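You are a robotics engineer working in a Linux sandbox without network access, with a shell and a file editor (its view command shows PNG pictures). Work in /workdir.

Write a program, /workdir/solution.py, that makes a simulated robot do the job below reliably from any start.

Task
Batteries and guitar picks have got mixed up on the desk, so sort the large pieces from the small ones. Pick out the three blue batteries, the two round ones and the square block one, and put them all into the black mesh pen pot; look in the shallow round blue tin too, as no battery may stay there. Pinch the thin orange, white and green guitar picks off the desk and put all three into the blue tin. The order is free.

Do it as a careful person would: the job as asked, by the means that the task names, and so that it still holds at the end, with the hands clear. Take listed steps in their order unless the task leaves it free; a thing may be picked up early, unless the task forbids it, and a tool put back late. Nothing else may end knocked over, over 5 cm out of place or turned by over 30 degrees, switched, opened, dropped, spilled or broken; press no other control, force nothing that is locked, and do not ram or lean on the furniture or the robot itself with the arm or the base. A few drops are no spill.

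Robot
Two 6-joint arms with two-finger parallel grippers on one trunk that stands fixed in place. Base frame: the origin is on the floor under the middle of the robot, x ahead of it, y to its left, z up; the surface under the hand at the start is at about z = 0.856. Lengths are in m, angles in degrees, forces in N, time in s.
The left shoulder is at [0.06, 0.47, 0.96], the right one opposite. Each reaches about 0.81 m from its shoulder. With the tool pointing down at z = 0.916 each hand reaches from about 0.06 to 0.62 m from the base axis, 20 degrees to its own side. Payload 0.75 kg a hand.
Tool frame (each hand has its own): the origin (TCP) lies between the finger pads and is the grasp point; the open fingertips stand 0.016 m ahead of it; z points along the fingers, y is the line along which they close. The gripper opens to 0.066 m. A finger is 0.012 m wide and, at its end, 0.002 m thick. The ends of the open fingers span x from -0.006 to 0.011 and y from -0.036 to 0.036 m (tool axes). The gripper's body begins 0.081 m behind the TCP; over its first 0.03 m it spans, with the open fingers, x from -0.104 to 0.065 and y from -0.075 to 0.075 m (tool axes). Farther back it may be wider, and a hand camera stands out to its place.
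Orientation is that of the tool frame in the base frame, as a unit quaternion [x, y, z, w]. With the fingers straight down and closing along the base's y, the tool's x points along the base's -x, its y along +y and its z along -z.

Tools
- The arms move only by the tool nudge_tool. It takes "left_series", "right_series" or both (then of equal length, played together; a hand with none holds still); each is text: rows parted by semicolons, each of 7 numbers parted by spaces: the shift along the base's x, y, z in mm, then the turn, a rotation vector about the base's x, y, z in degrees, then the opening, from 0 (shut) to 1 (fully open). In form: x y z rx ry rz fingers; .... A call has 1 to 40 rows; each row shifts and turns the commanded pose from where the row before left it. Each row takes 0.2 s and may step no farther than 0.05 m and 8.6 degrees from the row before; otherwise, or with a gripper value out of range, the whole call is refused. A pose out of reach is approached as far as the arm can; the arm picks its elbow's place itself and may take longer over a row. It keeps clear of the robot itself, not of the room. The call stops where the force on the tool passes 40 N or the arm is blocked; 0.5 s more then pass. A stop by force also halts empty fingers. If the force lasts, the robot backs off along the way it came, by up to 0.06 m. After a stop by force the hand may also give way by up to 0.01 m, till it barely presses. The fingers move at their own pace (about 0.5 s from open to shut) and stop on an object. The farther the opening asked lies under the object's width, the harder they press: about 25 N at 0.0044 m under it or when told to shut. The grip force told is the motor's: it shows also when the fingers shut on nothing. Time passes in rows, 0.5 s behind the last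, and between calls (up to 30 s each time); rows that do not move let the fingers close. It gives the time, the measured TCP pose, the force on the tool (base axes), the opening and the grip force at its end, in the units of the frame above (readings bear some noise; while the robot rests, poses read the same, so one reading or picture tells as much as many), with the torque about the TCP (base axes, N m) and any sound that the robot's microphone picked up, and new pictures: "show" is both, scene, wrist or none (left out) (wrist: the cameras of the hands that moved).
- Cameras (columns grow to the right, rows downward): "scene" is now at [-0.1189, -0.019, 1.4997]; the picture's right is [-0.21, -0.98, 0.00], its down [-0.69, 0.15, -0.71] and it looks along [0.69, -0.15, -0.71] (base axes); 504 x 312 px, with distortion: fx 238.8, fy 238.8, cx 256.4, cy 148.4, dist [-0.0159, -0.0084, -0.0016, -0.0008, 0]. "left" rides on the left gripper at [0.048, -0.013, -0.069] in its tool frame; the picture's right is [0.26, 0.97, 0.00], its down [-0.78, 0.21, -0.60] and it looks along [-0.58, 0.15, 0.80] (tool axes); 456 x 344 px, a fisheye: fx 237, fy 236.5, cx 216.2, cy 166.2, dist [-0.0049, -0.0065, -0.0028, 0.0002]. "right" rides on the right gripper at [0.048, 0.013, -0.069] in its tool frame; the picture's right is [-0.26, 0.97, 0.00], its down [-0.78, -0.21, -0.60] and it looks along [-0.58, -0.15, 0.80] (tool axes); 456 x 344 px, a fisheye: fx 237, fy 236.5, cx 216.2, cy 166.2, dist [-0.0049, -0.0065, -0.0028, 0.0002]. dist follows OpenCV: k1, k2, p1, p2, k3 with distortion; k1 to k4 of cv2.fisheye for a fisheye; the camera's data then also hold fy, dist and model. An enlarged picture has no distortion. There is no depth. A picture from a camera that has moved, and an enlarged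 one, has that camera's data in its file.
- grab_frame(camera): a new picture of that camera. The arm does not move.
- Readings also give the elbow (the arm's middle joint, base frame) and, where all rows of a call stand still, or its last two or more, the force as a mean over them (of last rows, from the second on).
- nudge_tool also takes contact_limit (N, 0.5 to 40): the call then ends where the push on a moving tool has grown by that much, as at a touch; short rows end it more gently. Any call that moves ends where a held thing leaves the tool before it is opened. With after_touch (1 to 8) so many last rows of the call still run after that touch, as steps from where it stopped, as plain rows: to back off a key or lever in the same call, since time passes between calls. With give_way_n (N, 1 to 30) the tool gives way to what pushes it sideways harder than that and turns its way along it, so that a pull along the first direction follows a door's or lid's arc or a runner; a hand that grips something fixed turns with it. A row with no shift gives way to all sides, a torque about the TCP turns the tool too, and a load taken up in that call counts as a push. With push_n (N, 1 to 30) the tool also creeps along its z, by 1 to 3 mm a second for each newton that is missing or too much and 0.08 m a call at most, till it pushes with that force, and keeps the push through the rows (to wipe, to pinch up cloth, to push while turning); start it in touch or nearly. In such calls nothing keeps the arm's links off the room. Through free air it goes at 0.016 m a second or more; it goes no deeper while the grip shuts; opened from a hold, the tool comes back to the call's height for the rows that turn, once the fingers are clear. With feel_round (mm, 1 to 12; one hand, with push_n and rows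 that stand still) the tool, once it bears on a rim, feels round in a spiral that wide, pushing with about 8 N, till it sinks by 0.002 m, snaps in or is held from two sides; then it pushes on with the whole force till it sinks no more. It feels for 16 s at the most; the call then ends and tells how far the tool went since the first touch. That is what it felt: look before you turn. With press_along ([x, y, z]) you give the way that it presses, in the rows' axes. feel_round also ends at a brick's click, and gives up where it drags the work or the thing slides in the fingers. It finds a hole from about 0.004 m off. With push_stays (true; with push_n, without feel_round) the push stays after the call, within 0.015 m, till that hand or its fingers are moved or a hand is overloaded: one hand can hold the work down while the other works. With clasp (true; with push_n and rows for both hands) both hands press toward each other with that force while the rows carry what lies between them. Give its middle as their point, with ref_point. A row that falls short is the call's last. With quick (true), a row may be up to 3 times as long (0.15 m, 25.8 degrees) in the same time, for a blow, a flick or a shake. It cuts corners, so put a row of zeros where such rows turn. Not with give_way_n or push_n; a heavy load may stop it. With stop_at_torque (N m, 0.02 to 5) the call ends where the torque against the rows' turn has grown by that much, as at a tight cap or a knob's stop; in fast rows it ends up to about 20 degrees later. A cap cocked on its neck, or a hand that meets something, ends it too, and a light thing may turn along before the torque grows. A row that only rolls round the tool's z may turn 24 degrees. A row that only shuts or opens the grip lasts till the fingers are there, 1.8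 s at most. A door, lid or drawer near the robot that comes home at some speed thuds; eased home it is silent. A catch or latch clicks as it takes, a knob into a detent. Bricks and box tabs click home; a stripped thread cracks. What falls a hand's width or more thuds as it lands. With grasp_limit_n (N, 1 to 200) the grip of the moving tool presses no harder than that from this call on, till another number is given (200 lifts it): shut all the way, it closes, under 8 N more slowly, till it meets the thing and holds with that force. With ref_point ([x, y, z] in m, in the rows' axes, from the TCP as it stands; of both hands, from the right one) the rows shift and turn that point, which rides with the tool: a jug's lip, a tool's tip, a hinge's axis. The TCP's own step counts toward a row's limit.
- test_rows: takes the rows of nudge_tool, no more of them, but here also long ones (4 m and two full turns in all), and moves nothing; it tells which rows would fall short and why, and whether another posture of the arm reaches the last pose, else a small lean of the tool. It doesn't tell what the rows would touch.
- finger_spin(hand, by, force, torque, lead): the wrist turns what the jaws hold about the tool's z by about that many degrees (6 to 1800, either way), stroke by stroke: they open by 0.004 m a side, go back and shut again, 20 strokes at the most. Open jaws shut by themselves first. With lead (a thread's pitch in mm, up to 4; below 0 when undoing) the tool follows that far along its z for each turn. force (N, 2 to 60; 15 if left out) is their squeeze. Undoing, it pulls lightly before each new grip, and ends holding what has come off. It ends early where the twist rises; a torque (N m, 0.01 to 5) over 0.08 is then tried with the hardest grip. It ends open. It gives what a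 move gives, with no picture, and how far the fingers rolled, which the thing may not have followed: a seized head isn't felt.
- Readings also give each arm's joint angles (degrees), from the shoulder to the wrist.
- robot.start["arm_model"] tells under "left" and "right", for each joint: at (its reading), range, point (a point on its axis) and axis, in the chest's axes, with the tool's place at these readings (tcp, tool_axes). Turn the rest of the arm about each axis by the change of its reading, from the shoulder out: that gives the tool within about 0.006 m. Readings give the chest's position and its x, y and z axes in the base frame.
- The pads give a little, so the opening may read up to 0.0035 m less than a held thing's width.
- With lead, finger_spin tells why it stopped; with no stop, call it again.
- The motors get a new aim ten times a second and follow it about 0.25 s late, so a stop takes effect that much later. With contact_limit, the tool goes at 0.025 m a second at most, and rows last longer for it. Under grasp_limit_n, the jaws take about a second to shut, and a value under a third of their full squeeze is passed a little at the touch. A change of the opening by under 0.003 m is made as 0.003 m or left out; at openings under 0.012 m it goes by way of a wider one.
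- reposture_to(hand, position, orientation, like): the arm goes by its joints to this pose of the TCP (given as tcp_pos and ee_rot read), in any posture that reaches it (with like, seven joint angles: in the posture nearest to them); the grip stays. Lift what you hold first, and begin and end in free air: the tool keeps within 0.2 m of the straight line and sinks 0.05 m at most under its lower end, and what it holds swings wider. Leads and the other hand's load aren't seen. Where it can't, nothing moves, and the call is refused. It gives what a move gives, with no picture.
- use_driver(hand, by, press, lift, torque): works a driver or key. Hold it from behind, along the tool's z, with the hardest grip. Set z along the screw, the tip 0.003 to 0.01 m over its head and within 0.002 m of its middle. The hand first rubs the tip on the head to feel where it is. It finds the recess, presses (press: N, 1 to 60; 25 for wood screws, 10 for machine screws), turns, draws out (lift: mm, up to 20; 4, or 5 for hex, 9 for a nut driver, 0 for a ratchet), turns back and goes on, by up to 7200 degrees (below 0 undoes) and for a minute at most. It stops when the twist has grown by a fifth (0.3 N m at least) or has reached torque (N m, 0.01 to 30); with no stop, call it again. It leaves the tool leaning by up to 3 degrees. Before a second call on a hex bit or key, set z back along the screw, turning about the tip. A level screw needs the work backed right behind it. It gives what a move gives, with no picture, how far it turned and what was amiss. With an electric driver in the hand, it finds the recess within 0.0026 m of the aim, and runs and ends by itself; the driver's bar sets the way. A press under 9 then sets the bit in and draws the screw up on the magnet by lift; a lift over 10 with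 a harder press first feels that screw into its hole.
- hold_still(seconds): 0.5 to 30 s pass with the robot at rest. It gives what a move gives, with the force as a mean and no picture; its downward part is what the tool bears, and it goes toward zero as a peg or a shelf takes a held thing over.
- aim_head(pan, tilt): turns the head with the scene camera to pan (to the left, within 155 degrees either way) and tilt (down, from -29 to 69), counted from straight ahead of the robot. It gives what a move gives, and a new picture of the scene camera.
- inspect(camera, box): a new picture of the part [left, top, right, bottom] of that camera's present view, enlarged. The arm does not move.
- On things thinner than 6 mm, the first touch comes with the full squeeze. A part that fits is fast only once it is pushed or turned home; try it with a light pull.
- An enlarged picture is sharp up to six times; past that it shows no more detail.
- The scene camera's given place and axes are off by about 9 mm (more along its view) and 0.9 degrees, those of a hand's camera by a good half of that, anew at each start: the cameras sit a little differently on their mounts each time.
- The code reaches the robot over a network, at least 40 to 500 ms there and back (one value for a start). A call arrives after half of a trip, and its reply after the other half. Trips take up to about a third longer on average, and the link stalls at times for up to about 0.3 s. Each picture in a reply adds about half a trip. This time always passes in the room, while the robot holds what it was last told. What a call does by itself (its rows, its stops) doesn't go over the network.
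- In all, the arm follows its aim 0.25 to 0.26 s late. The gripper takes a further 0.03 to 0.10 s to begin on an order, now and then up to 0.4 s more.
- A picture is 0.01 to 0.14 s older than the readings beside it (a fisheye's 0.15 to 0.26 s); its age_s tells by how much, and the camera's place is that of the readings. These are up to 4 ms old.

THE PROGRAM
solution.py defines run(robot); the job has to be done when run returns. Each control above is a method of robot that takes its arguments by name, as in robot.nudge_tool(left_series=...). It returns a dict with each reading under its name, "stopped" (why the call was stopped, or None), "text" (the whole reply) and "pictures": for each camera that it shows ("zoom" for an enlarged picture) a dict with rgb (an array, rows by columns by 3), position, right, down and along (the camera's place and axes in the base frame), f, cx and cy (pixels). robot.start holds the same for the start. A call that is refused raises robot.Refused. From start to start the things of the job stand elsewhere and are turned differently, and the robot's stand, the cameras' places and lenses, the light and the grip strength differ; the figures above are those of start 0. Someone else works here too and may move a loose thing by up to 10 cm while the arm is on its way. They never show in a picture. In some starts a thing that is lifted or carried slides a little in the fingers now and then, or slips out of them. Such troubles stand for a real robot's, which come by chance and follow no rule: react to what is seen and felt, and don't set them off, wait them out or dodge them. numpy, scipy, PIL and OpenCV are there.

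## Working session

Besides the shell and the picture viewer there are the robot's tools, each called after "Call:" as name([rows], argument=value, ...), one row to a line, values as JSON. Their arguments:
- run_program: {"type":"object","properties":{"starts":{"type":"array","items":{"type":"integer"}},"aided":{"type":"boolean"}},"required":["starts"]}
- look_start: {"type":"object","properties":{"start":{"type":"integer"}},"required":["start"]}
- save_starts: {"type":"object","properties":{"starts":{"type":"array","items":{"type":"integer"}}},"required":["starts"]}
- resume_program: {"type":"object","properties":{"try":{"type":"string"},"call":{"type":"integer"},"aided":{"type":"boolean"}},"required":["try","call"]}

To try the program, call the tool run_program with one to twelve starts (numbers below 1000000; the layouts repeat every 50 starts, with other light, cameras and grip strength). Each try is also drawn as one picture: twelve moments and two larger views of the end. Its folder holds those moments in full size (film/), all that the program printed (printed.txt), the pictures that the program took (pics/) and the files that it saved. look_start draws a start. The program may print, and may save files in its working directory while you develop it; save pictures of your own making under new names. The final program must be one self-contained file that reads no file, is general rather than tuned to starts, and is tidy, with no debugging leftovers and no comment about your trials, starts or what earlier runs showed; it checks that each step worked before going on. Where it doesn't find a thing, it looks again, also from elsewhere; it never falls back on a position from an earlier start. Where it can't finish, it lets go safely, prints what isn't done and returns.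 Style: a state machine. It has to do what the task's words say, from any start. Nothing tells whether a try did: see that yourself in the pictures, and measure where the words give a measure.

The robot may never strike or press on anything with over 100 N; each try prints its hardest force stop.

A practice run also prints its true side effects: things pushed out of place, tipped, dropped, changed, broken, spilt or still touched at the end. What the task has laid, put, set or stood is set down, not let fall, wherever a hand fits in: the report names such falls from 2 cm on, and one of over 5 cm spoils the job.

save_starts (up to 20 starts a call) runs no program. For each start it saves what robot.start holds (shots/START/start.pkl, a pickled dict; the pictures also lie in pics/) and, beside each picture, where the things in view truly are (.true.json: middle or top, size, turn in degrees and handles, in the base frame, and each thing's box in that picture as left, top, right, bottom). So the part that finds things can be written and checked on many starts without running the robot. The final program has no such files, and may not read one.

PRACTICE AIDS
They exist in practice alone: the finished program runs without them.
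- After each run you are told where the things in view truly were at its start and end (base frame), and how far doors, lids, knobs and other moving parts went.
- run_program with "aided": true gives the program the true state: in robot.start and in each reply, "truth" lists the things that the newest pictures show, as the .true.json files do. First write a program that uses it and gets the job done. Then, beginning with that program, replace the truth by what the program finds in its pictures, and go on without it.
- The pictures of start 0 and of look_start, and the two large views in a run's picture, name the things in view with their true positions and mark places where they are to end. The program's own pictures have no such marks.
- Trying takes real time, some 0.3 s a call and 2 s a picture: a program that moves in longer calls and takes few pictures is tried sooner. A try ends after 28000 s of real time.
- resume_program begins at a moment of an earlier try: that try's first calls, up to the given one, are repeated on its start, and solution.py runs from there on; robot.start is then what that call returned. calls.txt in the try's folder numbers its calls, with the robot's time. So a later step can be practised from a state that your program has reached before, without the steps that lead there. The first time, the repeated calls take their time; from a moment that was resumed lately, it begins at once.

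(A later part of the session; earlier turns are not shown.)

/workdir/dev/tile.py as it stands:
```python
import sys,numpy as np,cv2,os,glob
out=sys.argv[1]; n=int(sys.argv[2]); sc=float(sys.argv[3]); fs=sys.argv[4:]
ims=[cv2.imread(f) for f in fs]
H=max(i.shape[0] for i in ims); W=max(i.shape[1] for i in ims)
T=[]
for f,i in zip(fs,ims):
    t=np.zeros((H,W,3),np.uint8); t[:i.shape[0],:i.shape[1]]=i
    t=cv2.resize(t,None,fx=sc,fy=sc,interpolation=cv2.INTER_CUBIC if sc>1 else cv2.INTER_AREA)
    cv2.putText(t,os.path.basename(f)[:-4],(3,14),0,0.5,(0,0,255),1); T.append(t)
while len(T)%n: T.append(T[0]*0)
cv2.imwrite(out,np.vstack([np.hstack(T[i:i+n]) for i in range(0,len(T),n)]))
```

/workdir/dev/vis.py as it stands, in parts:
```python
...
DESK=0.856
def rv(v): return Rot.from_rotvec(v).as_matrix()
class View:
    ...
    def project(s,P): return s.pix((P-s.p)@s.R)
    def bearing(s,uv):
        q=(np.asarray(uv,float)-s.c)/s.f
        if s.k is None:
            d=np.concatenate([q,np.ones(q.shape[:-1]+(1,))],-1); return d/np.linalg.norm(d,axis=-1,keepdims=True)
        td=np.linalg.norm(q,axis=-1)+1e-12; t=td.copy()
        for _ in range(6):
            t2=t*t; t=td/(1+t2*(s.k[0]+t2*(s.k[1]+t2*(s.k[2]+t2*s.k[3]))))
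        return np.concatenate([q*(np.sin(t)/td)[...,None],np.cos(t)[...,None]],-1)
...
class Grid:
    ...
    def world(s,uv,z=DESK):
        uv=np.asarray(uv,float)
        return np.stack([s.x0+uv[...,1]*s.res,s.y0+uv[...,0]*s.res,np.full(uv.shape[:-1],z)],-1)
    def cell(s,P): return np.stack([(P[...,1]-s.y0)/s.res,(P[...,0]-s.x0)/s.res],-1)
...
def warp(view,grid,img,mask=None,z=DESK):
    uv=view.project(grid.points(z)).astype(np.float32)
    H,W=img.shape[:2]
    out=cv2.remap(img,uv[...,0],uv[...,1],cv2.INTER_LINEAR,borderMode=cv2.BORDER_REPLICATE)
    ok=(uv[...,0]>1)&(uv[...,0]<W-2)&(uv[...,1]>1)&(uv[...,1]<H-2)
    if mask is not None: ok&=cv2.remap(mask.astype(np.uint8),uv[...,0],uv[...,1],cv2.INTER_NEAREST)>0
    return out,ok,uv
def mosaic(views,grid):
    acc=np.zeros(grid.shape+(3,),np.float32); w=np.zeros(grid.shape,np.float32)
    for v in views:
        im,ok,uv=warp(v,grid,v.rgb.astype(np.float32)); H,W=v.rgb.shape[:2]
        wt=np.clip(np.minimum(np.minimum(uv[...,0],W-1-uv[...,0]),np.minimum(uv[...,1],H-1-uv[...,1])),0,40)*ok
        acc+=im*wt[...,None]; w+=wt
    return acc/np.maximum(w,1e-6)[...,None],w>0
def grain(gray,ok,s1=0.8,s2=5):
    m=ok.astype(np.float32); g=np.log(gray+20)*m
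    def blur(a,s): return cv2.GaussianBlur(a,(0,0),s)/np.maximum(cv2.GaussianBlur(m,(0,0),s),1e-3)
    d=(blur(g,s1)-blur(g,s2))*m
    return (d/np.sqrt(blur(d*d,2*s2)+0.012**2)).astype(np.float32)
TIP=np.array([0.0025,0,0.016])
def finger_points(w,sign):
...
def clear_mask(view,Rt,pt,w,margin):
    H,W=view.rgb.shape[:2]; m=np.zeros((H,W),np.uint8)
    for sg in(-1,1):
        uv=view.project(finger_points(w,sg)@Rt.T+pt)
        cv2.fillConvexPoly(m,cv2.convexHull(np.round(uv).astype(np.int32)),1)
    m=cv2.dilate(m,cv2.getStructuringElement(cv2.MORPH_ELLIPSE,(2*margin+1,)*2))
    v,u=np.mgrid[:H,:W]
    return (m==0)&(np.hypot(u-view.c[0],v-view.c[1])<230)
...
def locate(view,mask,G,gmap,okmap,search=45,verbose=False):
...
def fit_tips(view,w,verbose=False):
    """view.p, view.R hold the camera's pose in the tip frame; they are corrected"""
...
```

View /workdir/dev/t.png

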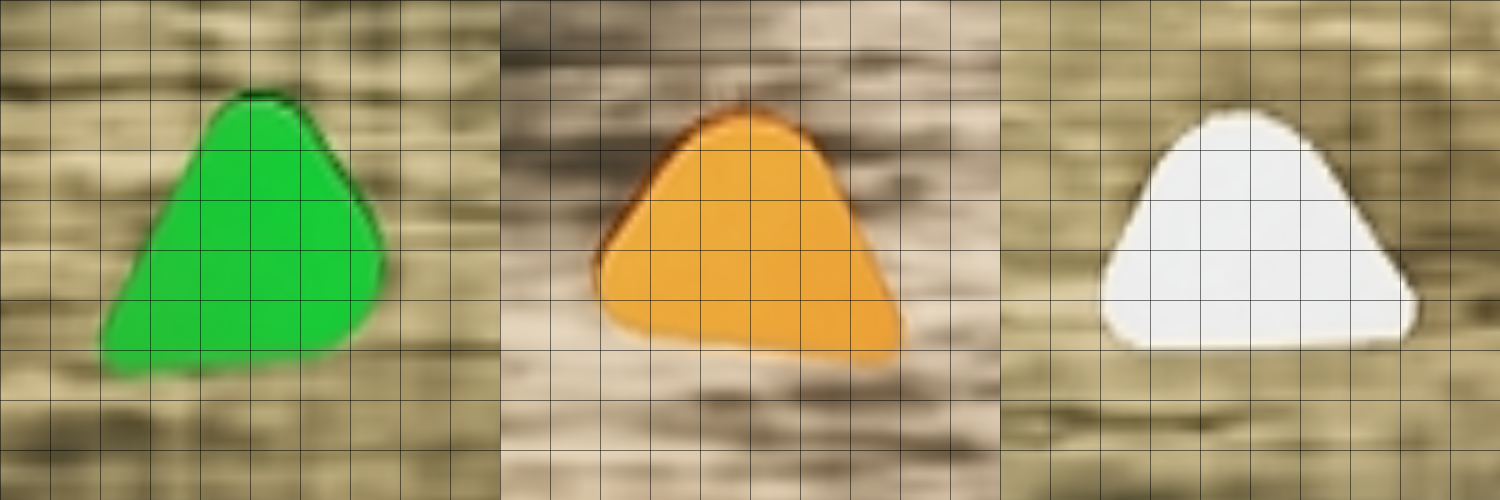

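```bash
cd /workdir; sed -i 's/^TIP=np.array(\[0.0025,0,0.016\])/TIP=np.array([0.001,0,0.016])/' dev/vis.py; cat > dev/core.py <<'E'
import pickle
np.set_printoptions(precision=1,suppress=True,linewidth=200)
SH={'left':np.array([0.06,0.47,0.96]),'right':np.array([0.06,-0.47,0.96])}
DOWN=np.array([[-1.,0,0],[0,1,0],[0,0,-1]])
UP=np.array([0,0,1.])
def tool_rot(yaw,lean=0.0,lean_az=None):
    R=rv([0,0,math.radians(yaw)])@DOWN
    az=math.radians(yaw if lean_az is None else lean_az)
    return rv(math.radians(lean)*np.array([math.sin(az),-math.cos(az),0]))@R
def rvec(R): return Rot.from_matrix(R).as_rotvec()
LOG=[]
class World:
    def __init__(s,robot):
        s.robot=robot; s.last=robot.start; s.tilt=np.eye(3)
        s.hands={h:Hand(s,h) for h in('left','right')}
        s.G=Grid(0.26,0.76,-0.47,0.47,0.001)
    def call(s,name,tag='',**kw):
        r=getattr(s.robot,name)(**kw)
        if 'left_tcp_pos' in r: s.last=r
        d={k:v for k,v in s.last.items() if k not in('pictures','truth')}; d['pictures']=r['pictures']; d['truth']=r.get('truth'); d['tag']=tag; LOG.append(d)
        if r.get('truth'): s.truth=r['truth']
        return r
    def scene_zoom(s,P,size,tag=''):
        u,v=s.scene.project(np.array(P,float)); w=max(84,size*s.scene.f[0]/np.linalg.norm(P-s.scene.p)); h=w*0.62
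        z=View(s.call('inspect',tag,camera='scene',box=[float(a) for a in(u-w/2,v-h/2,u+w/2,v+h/2)])['pictures']['zoom']); z.R=s.tilt@z.R; return z
    def survey(s):
        s.scene=View(s.call('aim_head','head',pan=0,tilt=45)['pictures']['scene'])
        uv=s.scene.project(np.array([[x,y,DESK] for x in (0.28,0.72) for y in (-0.42,0.36)])); lo,hi=uv.min(0),uv.max(0)
        W=(hi[0]-lo[0])/3+14; H=W*0.62
        s.tiles=[View(s.call('inspect','survey',camera='scene',box=[float(a) for a in(u,v,u+W,v+H)])['pictures']['zoom']) for v in np.linspace(lo[1],hi[1]-H,2) for u in np.linspace(lo[0],hi[0]-W,3)]
        s.build()
    def build(s):
        s.M,s.ok=mosaic(s.tiles,s.G); s.g=grain(s.M.mean(2),s.ok)
    def level(s,W):
        c=s.tiles[0].p
        def res(x):
            E=[]
            for i,(v,uv,P) in enumerate(W):
                d=(P-c)@rv([x[0],x[1],0]).T; Q=c+d*((DESK-c[2])/d[:,2:])
                y=x[2+6*i:8+6*i]; b=v.bearing(uv)@(rv(y[:3])@v.R).T; p=v.p+y[3:]
                E.append(((p+b*((DESK-p[2])/b[:,2:]))-Q)[:,:2].ravel()*1000)
            return np.concatenate(E)
        r=least_squares(res,np.zeros(2+6*len(W)),loss='cauchy',f_scale=0.5,x_scale='jac'); T=rv([r.x[0],r.x[1],0]); print('scene tilt',np.degrees(r.x[:2]).round(2).tolist())
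        for v in s.tiles+[s.scene]: v.R=T@v.R
        s.tilt=T@s.tilt; s.build()
class Hand:
    def __init__(s,w,h):
        s.w=w; s.h=h; s.g=1.0; s.dR=np.eye(3); s.dp=np.zeros(3); s.cp,s.cR=s.read(); s.fixed=False
        v=View(w.last['pictures'][h]); s.camR=s.cR.T@v.R; s.camp=s.cR.T@(v.p-s.cp)-TIP
    def read(s): return np.array(s.w.last[s.h+'_tcp_pos']),Rot.from_quat(s.w.last[s.h+'_ee_rot']).as_matrix()
    @property
    def width(s): return s.w.last[s.h+'_gripper_width']
    @property
    def force(s): return np.array(s.w.last.get(s.h+'_mean force',s.w.last[s.h+'_force']))
    def pose(s):
        p,R=s.read(); return p+R@TIP+s.dp,s.dR@R
    def send(s,dp,dr,g=None,step=0.03,hold=2,tag='',**kw):
        if g is not None: s.g=g
        dp=np.array(dp,float); dr=np.array(dr,float)
        n=max(1,int(math.ceil(max(np.linalg.norm(dp)/step,np.linalg.norm(dr)/math.radians(7)))))
        row=' '.join('%.3f'%v for v in list(dp*1000/n)+list(np.degrees(dr)/n)+[s.g])
        r=s.w.call('nudge_tool',tag,**{s.h+'_series':';'.join([row]*n+['0 0 0 0 0 0 %.3f'%s.g]*hold)},**kw)
        s.cp=s.cp+dp; s.cR=rv(dr)@s.cR
        if r['stopped'] or 'push_n' in kw: s.cp,s.cR=s.read()
        p,R=s.pose()
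        print('  %-8s t=%.1f %s tip=%s z=%s lag=%s F=%s w=%.1f gf=%.1f %s'%(tag,r['time'],s.h,(p-[0,0,DESK])*1000,np.degrees(np.arcsin(R[2,:2])),(s.read()[0]-s.cp)*1000,s.force,s.width*1000,r[s.h+'_gripper_force'],r['stopped'] or ''),[l for l in r['text'].split('\n') if 'sound' in l or 'hear' in l] or '')
        return r
    def travel(s,p,R,**kw):
        Rc=s.dR.T@R
        return s.send(np.array(p)-s.dp-Rc@TIP-s.cp,rvec(Rc@s.cR.T),**kw)
    def step(s,p,R,**kw):
        p0,R0=s.pose()
        return s.send(np.array(p)-R@TIP-(p0-R0@TIP),rvec(R@R0.T),**kw)
    def view(s,pic):
        v=View(pic); p,R=s.pose(); v.R=R@s.camR; v.p=p+R@s.camp; return v
    def fix(s,r=None):
        r=r or s.w.call('grab_frame','fix',camera=s.h)
        v=s.view(r['pictures'][s.h]); p,R=s.pose()
        m=clear_mask(v,R,p-R@TIP,s.width,12)
        res=locate(v,m,s.w.G,s.w.g,s.w.ok,45)
        if res is None: print('  no fix'); return None
        R=v.R@s.camR.T; p=v.p-R@s.camp; pr,Rr=s.read(); s.dR=R@Rr.T; s.dp=p-pr-Rr@TIP
        print('  fix n=%d tip=%s slope=%s yaw=%.1f dp=%s dR=%s'%(len(res[0]),(p-[0,0,DESK])*1000,np.degrees(np.arcsin(R[2,:2])),np.degrees(np.arctan2(-R[0,1],R[1,1])),s.dp*1000,np.degrees(rvec(s.dR))))
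        s.v=v; return (v,)+res
    def calibrate(s):
        v=View(s.w.robot.start['pictures'][s.h]); v.R,v.p=s.camR,s.camp; u,w=v.project(np.array([0,0,-0.003]))
        z=View(s.w.call('inspect','tips',camera=s.h,box=[float(a) for a in(u-120,w-120,u+120,w+120)])['pictures']['zoom']); z.R,z.p=s.camR,s.camp
        q=fit_tips(z,s.width); print('tips',s.h,q,(z.p-s.camp)*1000,np.degrees(rvec(z.R@s.camR.T)).round(2).tolist()); s.camR,s.camp=z.R,z.p
def setup(robot,hands=('left','right')):
    w=World(robot)
    for h,sg in(('left',1),('right',-1)): w.hands[h].travel([0.35,0.47*sg,1.12],DOWN,hold=0)
    w.survey(); W=[]
    for h in hands:
        H=w.hands[h]; sg=1 if h=='left' else -1
        r=H.travel([0.38,0.17*sg,0.98],tool_rot(-20*sg),show='wrist'); H.calibrate(); W.append(H.fix(r))
    w.level(W)
    for h in hands: w.hands[h].fix()
    return w
PICK_R=np.array([11.6,12.0,12.7,13.1,13.3,12.8,11.9,11.0,10.6,11.0,12.1,14.7,17.5,13.9,11.2,9.8,9.3,9.4,10.4,12.3,15.0,15.3,13.8,12.3])/1000
def pick_outline(ang,flip):
    a=np.radians(np.arange(-180,180,15))*(-1 if not flip else 1)+ang
    return np.stack([np.cos(a),np.sin(a)],1)*PICK_R[:,None]
def find_pick(v,c,colour,rad=0.06):
    L=Grid(c[0]-rad,c[0]+rad,c[1]-rad,c[1]+rad,0.0004); I,ok,_=warp(v,L,v.rgb,z=DESK+0.001); hsv=cv2.cvtColor(I,cv2.COLOR_RGB2HSV)
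    m={'green':(hsv[...,0]>50)&(hsv[...,0]<85)&(hsv[...,1]>120),'orange':(hsv[...,0]>8)&(hsv[...,0]<26)&(hsv[...,1]>160)&(hsv[...,2]>150),'white':(I.min(2)>200)&(hsv[...,1]<18)}[colour]&ok
    m=cv2.morphologyEx(m.astype(np.uint8),cv2.MORPH_OPEN,np.ones((5,5),np.uint8))
    n,l,st,ce=cv2.connectedComponentsWithStats(m)
    if n<2: return None
    k=1+st[1:,4].argmax(); c=L.world(ce[k]); best=[]
    for flip in(0,1):
        for a in np.radians(np.arange(0,360,3)):
            t=np.zeros_like(m); cv2.fillConvexPoly(t,np.round(L.cell(c[:2]+pick_outline(a,flip))*16).astype(np.int32),1,shift=4)
            best.append(((t&(l==k)).sum()/(t|(l==k)).sum(),a,flip))
    b=max(best); print('pick',colour,c*1000,'iou %.2f ang %.0f flip %d'%(b[0],np.degrees(b[1]),b[2])); return c,b[1],b[2]
def pinch_axes(a,flip): return [np.degrees(a)+d*(-1 if not flip else 1) for d in(65,122,0)]
E
cat > dev/e4.py <<'E'
def run(robot):
    try: exp(robot)
    finally: pickle.dump(LOG,open('log.pkl','wb'))
def exp(robot):
    w=setup(robot,('right',)); H=w.hands['right']
    c=np.array([0.42,-0.23,DESK])
    for k,(axis,lean,press) in enumerate([(0,0,0.002),(0,0,0.006),(1,0,0.004),(0,25,0.004)]):
        print('=== trial',k,axis,lean,press)
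        H.fix(H.travel(c+[0,0,0.08],tool_rot(30),g=1,show='wrist'))
        f=find_pick(H.v,c,'green')
        if f is None: break
        c,a,flip=f; yaw=(pinch_axes(a,flip)[axis]-90-30+90)%180-90+30; R=tool_rot(yaw,lean)
        H.travel(c+[0,0,0.07],R,g=0.6)
        H.fix(H.travel(c+[0,0,0.035],R,step=0.01,show='wrist'))
        off=R[:,0]*0.005*np.sign(lean)
        H.fix(H.step(c+[0,0,0.018]-off,R,step=0.005,show='wrist'))
        H.fix(H.step(c+[0,0,0.007]-off,R,step=0.004,show='wrist'))
        H.fix(H.step(c+[0,0,-press]-off,R,step=0.003,show='wrist',tag='touch'))
        w.scene_zoom(c,0.1,'touch')
        H.fix(H.send([0,0,0],[0,0,0],g=0,hold=3,show='wrist',tag='close'))
        w.call('inspect','close',camera='right',box=[160,80,280,200])
        H.fix(H.send([0,0,0.05],[0,0,0],step=0.008,show='wrist',tag='lift'))
        w.call('inspect','lift',camera='right',box=[160,80,280,200])
        H.send([0,0,-0.045],[0,0,0],step=0.008,tag='down')
        H.send([0,0,0],[0,0,0],g=0.6,tag='open')
        H.send([0,0,0.05],[0,0,0],tag='up')
E
cat dev/vis.py dev/core.py dev/e4.py > solution.py
```

```text
(no output)
```

Call:
run_program(starts=[0], aided=true)

```text
start 0: the program ran to its end; ended at 112 s after 68 calls; force stops 0; side effects: none; picture: runs/007_start0/film.png
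truly, at the start (base frame, m): aa battery middle [0.43, 0.0, 0.867], turned -90.0 degrees; pen pot middle [0.545, 0.0, 0.905], turned -90.0 degrees; aa battery middle [0.591, -0.163, 0.863], turned 68.0 degrees; block battery middle [0.429, 0.226, 0.88], turned 32.0 degrees; guitar pick middle [0.41, 0.142, 0.857], turned 144.0 degrees; pick tin middle [0.43, 0.0, 0.867], turned -90.0 degrees; guitar pick middle [0.374, -0.119, 0.857], turned 153.0 degrees; guitar pick middle [0.423, -0.235, 0.857], turned 34.0 degrees; patch cable plug middle [0.613, -0.07, 0.862], turned 180.0 degrees; left click button middle [0.621, 0.097, 0.876], slid to -0.0 (shut 0.0, open 0.001); right click button middle [0.626, 0.061, 0.876], slid to -0.0 (shut 0.0, open 0.001)
truly, at the end (base frame, m): aa battery middle [0.43, 0.0, 0.867], turned -90.0 degrees; pen pot middle [0.545, 0.0, 0.905], turned -90.0 degrees; aa battery middle [0.591, -0.163, 0.863], turned 68.0 degrees; block battery middle [0.429, 0.226, 0.88], turned 32.0 degrees; guitar pick middle [0.41, 0.142, 0.857], turned 144.0 degrees; pick tin middle [0.43, 0.0, 0.867], turned -90.0 degrees; guitar pick middle [0.374, -0.119, 0.857], turned 153.0 degrees; guitar pick middle [0.425, -0.24, 0.857], turned 23.0 degrees; patch cable plug middle [0.613, -0.07, 0.862], turned 180.0 degrees; patch cable plug middle [0.693, -0.1, 0.862], turned 180.0 degrees; right click button middle [0.626, 0.061, 0.876], slid to -0.0 (shut 0.0, open 0.001); Space key middle [0.587, 0.56, 0.873], slid to -0.0 (shut 0.0, open 0.003); patch cable plug middle [0.693, 0.005, 0.862], turned -180.0 degrees; right Shift key middle [0.609, 0.434, 0.873], slid to -0.0 (shut 0.0, open 0.003); Right key middle [0.592, 0.355, 0.873], slid to -0.0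 (shut 0.0, open 0.003); patch cable middle [0.75, -0.048, 0.859]
truly, parts that move: left click button slides from 0 (shut) to 1 (open) mm: -0 at the start, -0 to -0 on the way, -0 at the end; right click button slides from 0 (shut) to 1 (open) mm: -0 at the start, -0 to -0 on the way, -0 at the end; Sys key slides from 0 (shut) to 3 (open) mm: -0 at the start, -0 to -0 on the way, -0 at the end; right Alt key slides from 0 (shut) to 3 (open) mm: -0 at the start, -0 to -0 on the way, -0 at the end; Menu key slides from 0 (shut) to 3 (open) mm: -0 at the start, -0 to -0 on the way, -0 at the end; right Ctrl key slides from 0 (shut) to 3 (open) mm: -0 at the start, -0 to -0 on the way, -0 at the end; Space key slides from 0 (shut) to 3 (open) mm: -0 at the start, -0 to -0 on the way, -0 at the end; slash key slides from 0 (shut) to 3 (open) mm: -0 at the start, -0 to -0 on the way, -0 at the end
z=[0.  0.5] lag=[-1.5 -2.6  4.2] F=[2.4 1.7 6.4] w=25.2 gf=25.0  
  open     t=85.4 right tip=[ 417.  -225.1    0.7] z=[0.2 0.3] lag=[-1.4 -3.3  3.8] F=[2.8 1.6 6.3] w=39.1 gf=0.1  
  up       t=86.8 right tip=[ 413.2 -228.    29.4] z=[2.  2.1] lag=[ -4.6  -5.7 -17.5] F=[ 0.2 -0.4 -9.2] w=39.1 gf=0.0  
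=== trial 3 0 25 0.004
           t=89.7 right tip=[ 412.8 -231.2   63.1] z=[2.  0.4] lag=[ -3.6  -4.6 -16.9] F=[ 1.1  1.  -8.8] w=66.1 gf=0.0  
  fix n=182 tip=[ 411.2 -229.6   62. ] slope=[1.5 0.2] yaw=30.5 dp=[-7.7  1.4 -1.2] dR=[-0.6  2.7  3.7]
pick green [ 419.4 -226.1  856. ] iou 0.97 ang 297 flip 0
           t=93.2 right tip=[ 416.1 -232.    70.6] z=[-25.3   0.2] lag=[-3.4 -5.9  0.5] F=[-10.6 -12.2  -2. ] w=40.0 gf=0.0  
           t=95.1 right tip=[ 417.2 -230.6   38.8] z=[-25.4   0.7] lag=[-2.4 -4.6  3.7] F=[1.6 1.7 6.8] w=40.0 gf=0.1  
  fix n=176 tip=[ 420.9 -232.3   38.8] slope=[-27.6  -0.9] yaw=-39.3 dp=[-4.  -0.3 -1.2] dR=[-3.2  2.1  2.1]
           t=97.2 right tip=[ 423.2 -227.1   21.1] z=[-25.4  -0.3] lag=[-2.2 -2.7  4.7] F=[1.1 2.6 6.1] w=40.0 gf=0.0  
  fix n=156 tip=[ 423.1 -227.3   21. ] slope=[-25.4  -0.2] yaw=-38.0 dp=[-4.2 -0.5 -1.3] dR=[-3.1  2.   2.2]
           t=99.3 right tip=[ 422.3 -227.9    8.2] z=[-24.7  -0.2] lag=[-2.8 -1.8  3.8] F=[0.9 2.5 6.8] w=40.0 gf=0.0  
  fix n=110 tip=[ 422.5 -228.2    8.3] slope=[-24.9  -0.1] yaw=-37.9 dp=[-3.9 -0.7 -1.2] dR=[-3.1  1.8  2.3]
  touch    t=101.4 right tip=[ 422.7 -228.5    2.1] z=[-25.    0.2] lag=[-3.1 -1.4  7.7] F=[-0.   3.9 13. ] w=39.1 gf=0.0  
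  fix n=92 tip=[ 422.5 -228.6    2.2] slope=[-25.1   0.2] yaw=-38.0 dp=[-4.1 -0.8 -1. ] dR=[-3.2  1.8  2.3]
  close    t=103.5 right tip=[ 424.3 -228.7    2.5] z=[-25.2   0.5] lag=[-1.4 -1.6  8. ] F=[ 2.5  5.1 12.1] w=21.7 gf=24.7  
  fix n=100 tip=[ 424.5 -228.6    2.2] slope=[-25.2   0.5] yaw=-37.8 dp=[-3.9 -0.7 -1.3] dR=[-3.1  1.8  2.2]
  lift     t=106.3 right tip=[ 419.7 -233.3   28.5] z=[-24.8  -2.3] lag=[ -5.7  -5.8 -15.7] F=[-0.   0.  -9.7] w=21.7 gf=24.4  
  fix n=164 tip=[ 419.2 -232.8   28.2] slope=[-24.3  -2.3] yaw=-38.1 dp=[-4.3 -0.2 -1.6] dR=[-2.9  2.2  2.3]
  down     t=109.1 right tip=[ 422.9 -229.     3.8] z=[-24.6   0.2] lag=[-2.5 -2.5  4.8] F=[1.5 2.5 6.4] w=21.7 gf=25.0  
  open     t=110.5 right tip=[ 422.7 -229.4    2. ] z=[-24.6  -0.1] lag=[-2.6 -2.8  3. ] F=[-3.9 -2.6  4.8] w=39.4 gf=0.0  
  up       t=112.0 right tip=[ 419.6 -232.1   32.4] z=[-24.2  -2.4] lag=[ -5.3  -5.2 -16.5] F=[-0.2  0.1 -9.5] w=39.7 gf=0.0
```

```bash
cd /workdir; d=$(ls -d runs/* | tail -1); cat $d/printed.txt | head -90; python3 dev/tile.py dev/t.png 3 1 $(ls $d/pics/*zoom.png | tail -n +8)
```

```text
           t=3.2 left tip=[347.7 470.2 269.8] z=[ 0.1 -0.6] lag=[-2.3  0.4  5.8] F=[-12.6  -0.1 -10.6] w=66.1 gf=0.1  
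           t=5.8 right tip=[ 351.4 -468.7  263.2] z=[1.  0.5] lag=[ 1.7  1.2 -0.8] F=[10.   0.1  7.6] w=66.1 gf=0.0  
           t=12.2 right tip=[ 377.2 -173.9  126.4] z=[0.3 0.3] lag=[-2.7 -3.9  2.4] F=[-11.2 -11.1  -3.3] w=66.1 gf=0.1  
tips right (np.float64(0.9), np.float64(0.21113664878073302)) [ 7.9  0.8 -9.7] [-0.01, -0.0, 0.12]
  fix n=175 tip=[ 359.  -162.1  123.3] slope=[2.8 0.9] yaw=23.7 dp=[-18.2  11.8  -3.1] dR=[-0.3  2.5  3.6]
scene tilt [-0.86, -0.62]
  fix n=171 tip=[ 370.8 -173.1  127.4] slope=[2.8 0.5] yaw=23.9 dp=[-6.3  0.8  1. ] dR=[-0.7  2.4  3.8]
=== trial 0 0 0 0.002
           t=15.0 right tip=[ 416.9 -230.7   83.5] z=[-0.1  0.6] lag=[-3.1 -0.8  3.5] F=[3.4 2.7 5.4] w=66.1 gf=0.0  
  fix n=176 tip=[ 415.9 -229.8   82.3] slope=[-0.   0.9] yaw=30.0 dp=[-7.3  1.7 -0.2] dR=[-0.5  2.5  3.8]
pick green [ 416.3 -224.4  856. ] iou 0.96 ang 306 flip 0
           t=18.2 right tip=[ 415.8 -227.2   73.4] z=[-0.6  0.4] lag=[-0.7 -2.8  3.4] F=[-3.  -3.4  2.3] w=40.0 gf=0.1  
           t=20.0 right tip=[ 414.7 -226.8   40.6] z=[-0.4  0.3] lag=[-1.7 -2.4  5.6] F=[2.5 1.2 6.6] w=40.0 gf=0.0  
  fix n=177 tip=[ 414.8 -225.2   40.4] slope=[-1.3  0. ] yaw=-29.0 dp=[-7.2  3.3 -0.3] dR=[-1.1  2.   3.6]
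           t=22.4 right tip=[ 416.3 -223.7   17.2] z=[-0.3 -0. ] lag=[-1.8 -1.6  4.7] F=[1.6 1.8 6.7] w=40.0 gf=0.1  
  fix n=173 tip=[ 415.7 -223.5   17.3] slope=[-0.2  0.1] yaw=-29.0 dp=[-7.8  3.4 -0.2] dR=[-1.   2.   3.6]
           t=24.3 right tip=[ 416.6 -225.1    7.2] z=[-0.2  0.1] lag=[-1.5 -2.3  4.9] F=[1.7 2.3 6.7] w=40.0 gf=0.1  
  fix n=150 tip=[ 416.9 -225.2    7.1] slope=[-0.2  0.1] yaw=-29.1 dp=[-7.5  3.3 -0.3] dR=[-0.9  2.   3.6]
  touch    t=26.4 right tip=[ 416.4 -225.3   -0.3] z=[ 0.3 -0. ] lag=[-1.3 -3.2  6.6] F=[3.  1.8 9.8] w=39.7 gf=0.0  
  fix n=135 tip=[ 416.4 -225.    -0.3] slope=[0.2 0. ] yaw=-29.1 dp=[-7.6  3.6 -0.2] dR=[-0.9  2.   3.6]
  close    t=28.4 right tip=[ 416.8 -224.    -0.2] z=[0.3 0.1] lag=[-0.9 -2.3  6.7] F=[-0.3 -0.3  7.5] w=21.7 gf=25.7  
  fix n=103 tip=[ 416.7 -224.4   -0.3] slope=[0.2 0.2] yaw=-29.0 dp=[-7.7  3.3 -0.4] dR=[-0.9  1.9  3.6]
  lift     t=31.3 right tip=[ 412.1 -227.4   27. ] z=[ 1.4 -2.4] lag=[ -4.8  -4.9 -16. ] F=[ 0.7  0.6 -9.4] w=21.7 gf=25.4  
  fix n=156 tip=[ 412.3 -227.    27.1] slope=[ 1.6 -2.4] yaw=-28.9 dp=[-7.5  3.7 -0.3] dR=[-0.8  2.2  3.8]
  down     t=34.1 right tip=[ 417.2 -223.8    3.4] z=[ 0.7 -0.1] lag=[-0.5 -2.1  5.3] F=[2.5 1.3 6.5] w=21.7 gf=25.3  
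  open     t=35.5 right tip=[ 417.2 -223.4    2.2] z=[0.7 0.1] lag=[-0.5 -1.8  4.1] F=[2.9 1.8 6.4] w=39.7 gf=0.0  
  up       t=37.0 right tip=[ 412.3 -226.7   29.6] z=[ 1.8 -2.4] lag=[ -4.8  -4.6 -18.6] F=[ 0.3  0.5 -9.2] w=39.7 gf=0.1  
=== trial 1 0 0 0.006
           t=39.8 right tip=[ 411.1 -228.9   63.5] z=[2.2 0.6] lag=[ -4.6  -4.3 -16.5] F=[ 1.5  1.9 -8.4] w=65.8 gf=0.0  
  fix n=182 tip=[ 411.1 -230.8   63.8] slope=[2.3 1.1] yaw=29.8 dp=[-7.5  1.8  0. ] dR=[-0.3  2.5  3.7]
pick green [ 417.  -225.4  856. ] iou 0.97 ang 303 flip 0
           t=43.0 right tip=[ 415.9 -229.1   63.3] z=[-0.  -0.8] lag=[-1.  -3.5 -6.7] F=[9.1 6.  1.3] w=39.7 gf=0.1  
           t=44.9 right tip=[ 416.4 -228.4   39.4] z=[-0.4  0.5] lag=[-0.8 -3.   4.4] F=[2.2 1.  6.3] w=39.7 gf=0.0  
  fix n=172 tip=[ 417.  -226.6   39.4] slope=[-1.3  0.1] yaw=-31.9 dp=[-7.   3.6 -0. ] dR=[-1.2  1.9  3.6]
           t=47.2 right tip=[ 416.6 -225.1   17.9] z=[-0.5 -0.1] lag=[-1.3 -2.6  4.3] F=[1.7 1.5 6.3] w=39.7 gf=0.2  
  fix n=168 tip=[ 416.1 -225.3   17.8] slope=[-0.4  0. ] yaw=-32.0 dp=[-7.5  3.4 -0.1] dR=[-1.   1.9  3.6]
           t=49.1 right tip=[ 416.9 -225.1    7.6] z=[0.  0.1] lag=[-1.4 -2.3  4.9] F=[1.8 2.1 6.7] w=39.7 gf=0.0  
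  fix n=144 tip=[ 416.8 -225.1    7.4] slope=[0.  0.1] yaw=-32.0 dp=[-7.6  3.5 -0.3] dR=[-1.   2.   3.5]
  touch    t=51.4 right tip=[ 418.6 -223.9   -0.2] z=[-0.1  0.6] lag=[ 0.  -1.  10.7] F=[ 1.   2.2 16.5] w=40.3 gf=1.5  
  fix n=130 tip=[ 418.3 -223.9   -0.3] slope=[-0.1  0.6] yaw=-32.1 dp=[-7.8  3.5 -0.4] dR=[-1.   1.9  3.6]
  close    t=53.5 right tip=[ 418.6 -225.    -0.6] z=[0.1 0.5] lag=[ 0.3 -2.1 10.4] F=[-1.7 -0.4 14.5] w=21.7 gf=24.6  
  fix n=104 tip=[ 418.6 -225.    -0.4] slope=[0.1 0.6] yaw=-32.0 dp=[-7.8  3.5 -0.2] dR=[-1.   1.9  3.6]
  lift     t=56.4 right tip=[ 412.3 -228.7   22.4] z=[ 1.3 -2.3] lag=[ -5.2  -5.3 -16.8] F=[-0.2  0.7 -9.4] w=21.7 gf=25.4  
  fix n=141 tip=[ 412.5 -228.6   22.4] slope=[ 1.6 -2.4] yaw=-31.9 dp=[-7.6  3.6 -0.2] dR=[-0.9  2.1  3.7]
  down     t=59.1 right tip=[ 418.5 -225.1   -0.6] z=[0.6 0.1] lag=[ 0.1 -2.2  5.2] F=[3.  1.3 8.7] w=21.7 gf=25.3  
  open     t=60.6 right tip=[ 416.9 -228.1   -0.3] z=[ 0.6 -0.5] lag=[-1.4 -5.1  5.5] F=[-4.5 -5.1 13.1] w=37.4 gf=0.1  
  up       t=62.0 right tip=[ 413.8 -229.7   27.6] z=[ 1.6 -2.5] lag=[ -3.9  -6.4 -16.6] F=[ 0.   0.2 -9.2] w=39.7 gf=0.0  
=== trial 2 1 0 0.004
           t=64.9 right tip=[ 412.3 -230.5   62.8] z=[2.4 0.3] lag=[ -4.1  -4.9 -17.2] F=[-0.   0.9 -9.4] w=65.8 gf=0.0  
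  fix n=188 tip=[ 412.1 -232.2   62.9] slope=[2.5 1.1] yaw=29.8 dp=[-7.8  1.9 -0.1] dR=[-0.3  2.6  3.7]
pick green [ 417.  -226.4  856. ] iou 0.96 ang 300 flip 0
           t=68.0 right tip=[ 412.5 -231.3   63.9] z=[0.5 2.4] lag=[-3.8 -4.8 -6. ] F=[-6.4 -4.3 -4.1] w=39.7 gf=0.0  
           t=69.9 right tip=[ 414.9 -229.5   39.1] z=[-0.4  1.3] lag=[-1.8 -3.3  4.2] F=[1.8 1.2 6.6] w=39.7 gf=0.0  
  fix n=214 tip=[ 416.9 -231.4   39.4] slope=[-0.2  1.8] yaw=88.0 dp=[-5.8  0.1  0.2] dR=[-0.5  3.1  3.7]
           t=72.2 right tip=[ 417.4 -226.9   17.6] z=[-0.1  0. ] lag=[-1.4 -3.7  3.7] F=[2.6 1.4 6.5] w=39.7 gf=0.2  
  fix n=204 tip=[ 417.2 -227.2   17.3] slope=[0.1 0. ] yaw=88.0 dp=[-5.9 -0.2 -0. ] dR=[-0.7  3.1  3.6]
           t=74.1 right tip=[ 416.7 -227.2    7.4] z=[-0.1 -0.2] lag=[-1.7 -4.5  4.1] F=[2.6 1.7 6.6] w=39.7 gf=0.0  
  fix n=172 tip=[ 416.8 -227.3    7.3] slope=[-0.1 -0.3] yaw=88.0 dp=[-5.8 -0.3 -0.1] dR=[-0.7  3.   3.7]
  touch    t=76.2 right tip=[ 417.2 -226.8    0.1] z=[ 0.1 -0.1] lag=[-1.4 -4.8  8.2] F=[-4.8 -4.1 11.6] w=40.0 gf=0.6  
  fix n=148 tip=[ 417.1 -226.4    0.1] slope=[ 0.1 -0.1] yaw=88.0 dp=[-6.   0.1 -0.1] dR=[-0.7  3.   3.7]
  close    t=78.3 right tip=[ 416.  -223.8   -0. ] z=[-0.2 -0.2] lag=[-2.5 -2.3  8.1] F=[-6.4 -4.  11.2] w=25.2 gf=24.7  
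  fix n=119 tip=[ 416.2 -224.    -0.1] slope=[-0.1 -0.1] yaw=88.1 dp=[-5.8 -0.1 -0.2] dR=[-0.8  3.1  3.7]
  lift     t=81.2 right tip=[ 411.5 -228.1   25. ] z=[1.9 2.2] lag=[ -6.5  -5.9 -16.8] F=[ 0.3  0.8 -9.6] w=25.2 gf=24.8  
  fix n=184 tip=[ 411.3 -228.1   25.1] slope=[1.7 2.3] yaw=88.1 dp=[-6.1 -0.1 -0.1] dR=[-0.6  3.2  3.6]
  down     t=83.9 right tip=[ 416.8 -224.4    1.1] z=[0.  0.5] lag=[-1.5 -2.6  4.2] F=[2.4 1.7 6.4] w=25.2 gf=25.0  
  open     t=85.4 right tip=[ 417.  -225.1    0.7] z=[0.2 0.3] lag=[-1.4 -3.3  3.8] F=[2.8 1.6 6.3] w=39.1 gf=0.1  
  up       t=86.8 right tip=[ 413.2 -228.    29.4] z=[2.  2.1] lag=[ -4.6  -5.7 -17.5] F=[ 0.2 -0.4 -9.2] w=39.1 gf=0.0  
=== trial 3 0 25 0.004
           t=89.7 right tip=[ 412.8 -231.2   63.1] z=[2.  0.4] lag=[ -3.6  -4.6 -16.9] F=[ 1.1  1.  -8.8] w=66.1 gf=0.0  
  fix n=182 tip=[ 411.2 -229.6   62. ] slope=[1.5 0.2] yaw=30.5 dp=[-7.7  1.4 -1.2] dR=[-0.6  2.7  3.7]
pick green [ 419.4 -226.1  856. ] iou 0.97 ang 297 flip 0
           t=93.2 right tip=[ 416.1 -232.    70.6] z=[-25.3   0.2] lag=[-3.4 -5.9  0.5] F=[-10.6 -12.2  -2. ] w=40.0 gf=0.0  
           t=95.1 right tip=[ 417.2 -230.6   38.8] z=[-25.4   0.7] lag=[-2.4 -4.6  3.7] F=[1.6 1.7 6.8] w=40.0 gf=0.1  
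  fix n=176 tip=[ 420.9 -232.3   38.8] slope=[-27.6  -0.9] yaw=-39.3 dp=[-4.  -0.3 -1.2] dR=[-3.2  2.1  2.1]
           t=97.2 right tip=[ 423.2 -227.1   21.1] z=[-25.4  -0.3] lag=[-2.2 -2.7  4.7] F=[1.1 2.6 6.1] w=40.0 gf=0.0  
  fix n=156 tip=[ 423.1 -227.3   21. ] slope=[-25.4  -0.2] yaw=-38.0 dp=[-4.2 -0.5 -1.3] dR=[-3.1  2.   2.2]
           t=99.3 right tip=[ 422.3 -227.9    8.2] z=[-24.7  -0.2] lag=[-2.8 -1.8  3.8] F=[0.9 2.5 6.8] w=40.0 gf=0.0  
  fix n=110 tip=[ 422.5 -228.2    8.3] slope=[-24.9  -0.1] yaw=-37.9 dp=[-3.9 -0.7 -1.2] dR=[-3.1  1.8  2.3]
  touch    t=101.4 right tip=[ 422.7 -228.5    2.1] z=[-25.    0.2] lag=[-3.1 -1.4  7.7] F=[-0.   3.9 13. ] w=39.1 gf=0.0  
  fix n=92 tip=[ 422.5 -228.6    2.2] slope=[-25.1   0.2] yaw=-38.0 dp=[-4.1 -0.8 -1. ] dR=[-3.2  1.8  2.3]
  close    t=103.5 right tip=[ 424.3 -228.7    2.5] z=[-25.2   0.5] lag=[-1.4 -1.6  8. ] F=[ 2.5  5.1 12.1] w=21.7 gf=24.7  
  fix n=100 tip=[ 424.5 -228.6    2.2] slope=[-25.2   0.5] yaw=-37.8 dp=[-3.9 -0.7 -1.3] dR=[-3.1  1.8  2.2]
  lift     t=106.3 right tip=[ 419.7 -233.3   28.5] z=[-24.8  -2.3] lag=[ -5.7  -5.8 -15.7] F=[-0.   0.  -9.7] w=21.7 gf=24.4  
  fix n=164 tip=[ 419.2 -232.8   28.2] slope=[-24.3  -2.3] yaw=-38.1 dp=[-4.3 -0.2 -1.6] dR=[-2.9  2.2  2.3]
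  down     t=109.1 right tip=[ 422.9 -229.     3.8] z=[-24.6   0.2] lag=[-2.5 -2.5  4.8] F=[1.5 2.5 6.4] w=21.7 gf=25.0  
  open     t=110.5 right tip=[ 422.7 -229.4    2. ] z=[-24.6  -0.1] lag=[-2.6 -2.8  3. ] F=[-3.9 -2.6  4.8] w=39.4 gf=0.0  
  up       t=112.0 right tip=[ 419.6 -232.1   32.4] z=[-24.2  -2.4] lag=[ -5.3  -5.2 -16.5] F=[-0.2  0.1 -9.5] w=39.7 gf=0.0  
```

View /workdir/dev/t.png

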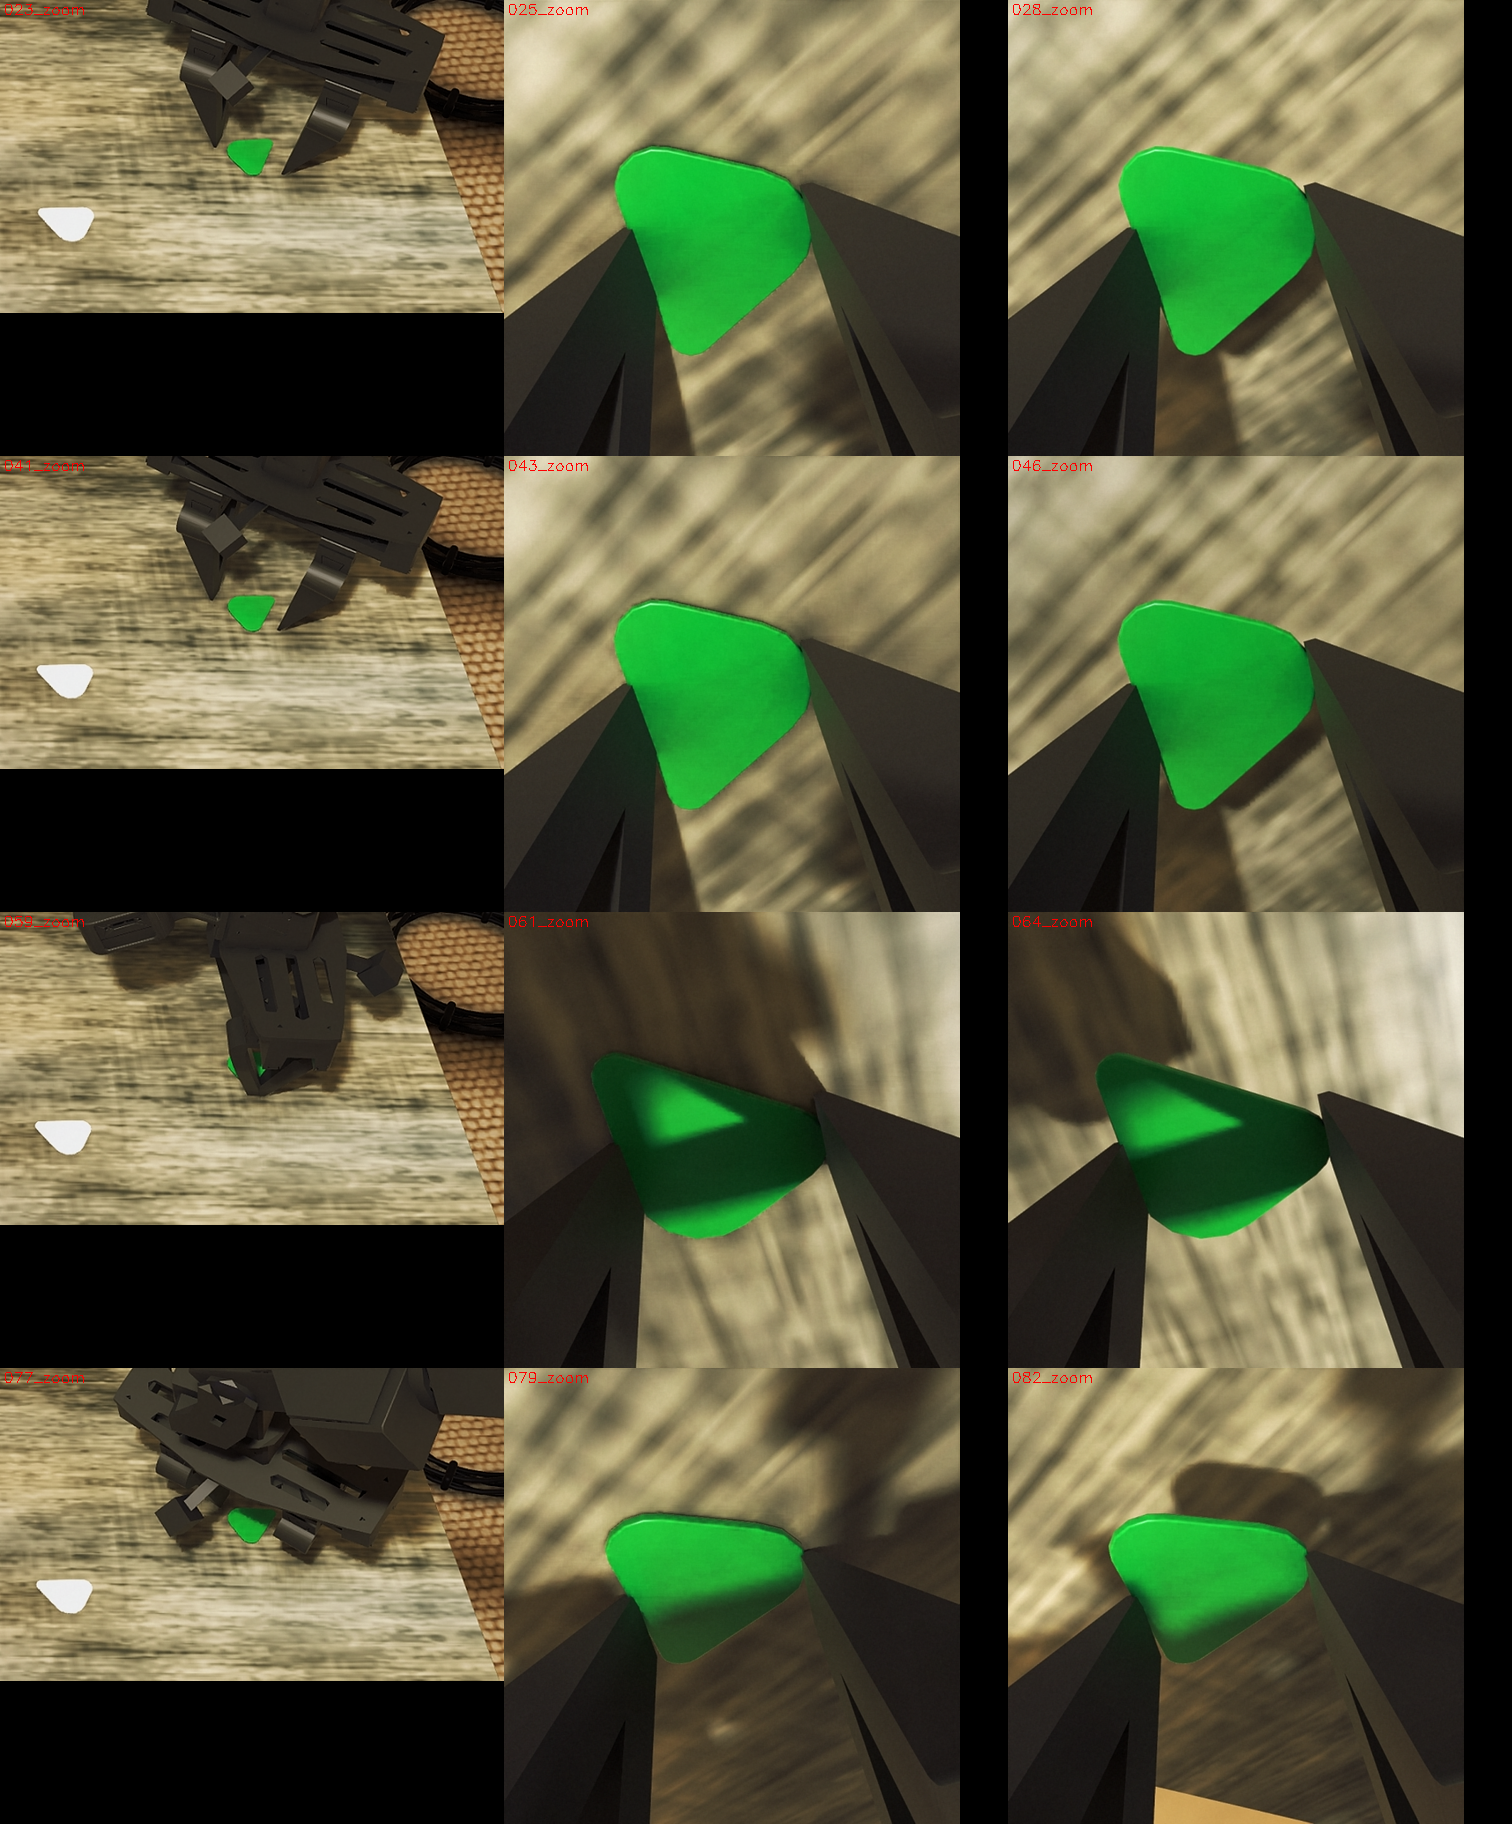

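```bash
cd /workdir; cat > dev/e5.py <<'E'
def run(robot):
    try: exp(robot)
    finally: pickle.dump(LOG,open('log.pkl','wb'))
def blue_bar(v,c,z):
    L=Grid(c[0]-0.05,c[0]+0.05,c[1]-0.05,c[1]+0.05,0.0005); I,ok,_=warp(v,L,v.rgb,z=z); hsv=cv2.cvtColor(I,cv2.COLOR_RGB2HSV)
    m=((hsv[...,0]>104)&(hsv[...,0]<125)&(hsv[...,1]>110)&ok).astype(np.uint8); m=cv2.morphologyEx(m,cv2.MORPH_CLOSE,np.ones((9,9),np.uint8))
    n,l,st,ce=cv2.connectedComponentsWithStats(m); k=1+st[1:,4].argmax(); return L.world(ce[k],z)
def exp(robot):
    w=setup(robot,('right',)); H=w.hands['right']
    off=np.array([-0.0065,0.004,0])
    pot=np.array([0.545,0,0.954])+[-0.0085,0.007,0]
    for c,yaw,lean,zc,depth in(([0.591,-0.163],68,22,0.863,0.0),([0.43,0.0],90,12,0.867,0.025)):
        c=np.array(c+[zc])+off; az=np.degrees(np.arctan2(c[1]+0.47,c[0]-0.06)); R=tool_rot(yaw,lean,az)
        H.travel(H.pose()[0]*[1,1,0]+[0,0,1.0],H.pose()[1])
        H.travel(c+[0,0,0.11],R,g=0.5)
        H.fix(H.travel(c+[0,0,0.05],R,step=0.01,show='wrist'))
        c=blue_bar(H.v,c,zc); print('battery',c*1000)
        H.fix(H.step(c+[0,0,0.02],R,step=0.005,show='wrist'))
        H.fix(H.step(c+[0,0,-0.004],R,step=0.005,show='wrist'))
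        H.send([0,0,0],[0,0,0],g=0,hold=3,show='wrist',tag='close')
        H.send([0,0,0.16],[0,0,0],step=0.015,tag='lift')
        R=tool_rot(44,36)
        H.fix(H.travel(pot+[-0.02,-0.02,0.06],R,show='wrist',tag='over'))
        H.fix(H.travel(pot+[0.002,0.002,0.03],R,step=0.008,show='wrist',tag='over'))
        w.scene_zoom(pot,0.15,'over')
        H.fix(H.step(pot+[0.008,0.008,-depth],R,step=0.005,show='wrist',tag='in'))
        w.scene_zoom(pot,0.15,'in')
        H.send([0,0,0],[0,0,0],g=0.3,hold=3,show='wrist',tag='open')
        H.send([-0.02,-0.02,0.07],[0,0,0],step=0.01,tag='out',show='wrist')
        w.scene_zoom(pot-[0,0,0.05],0.15,'out')
        print([t for t in w.truth if 'batt' in t['name'] or 'pot' in t['name']])
E
cat dev/vis.py dev/core.py dev/e5.py > solution.py
```

```text
(no output)
```

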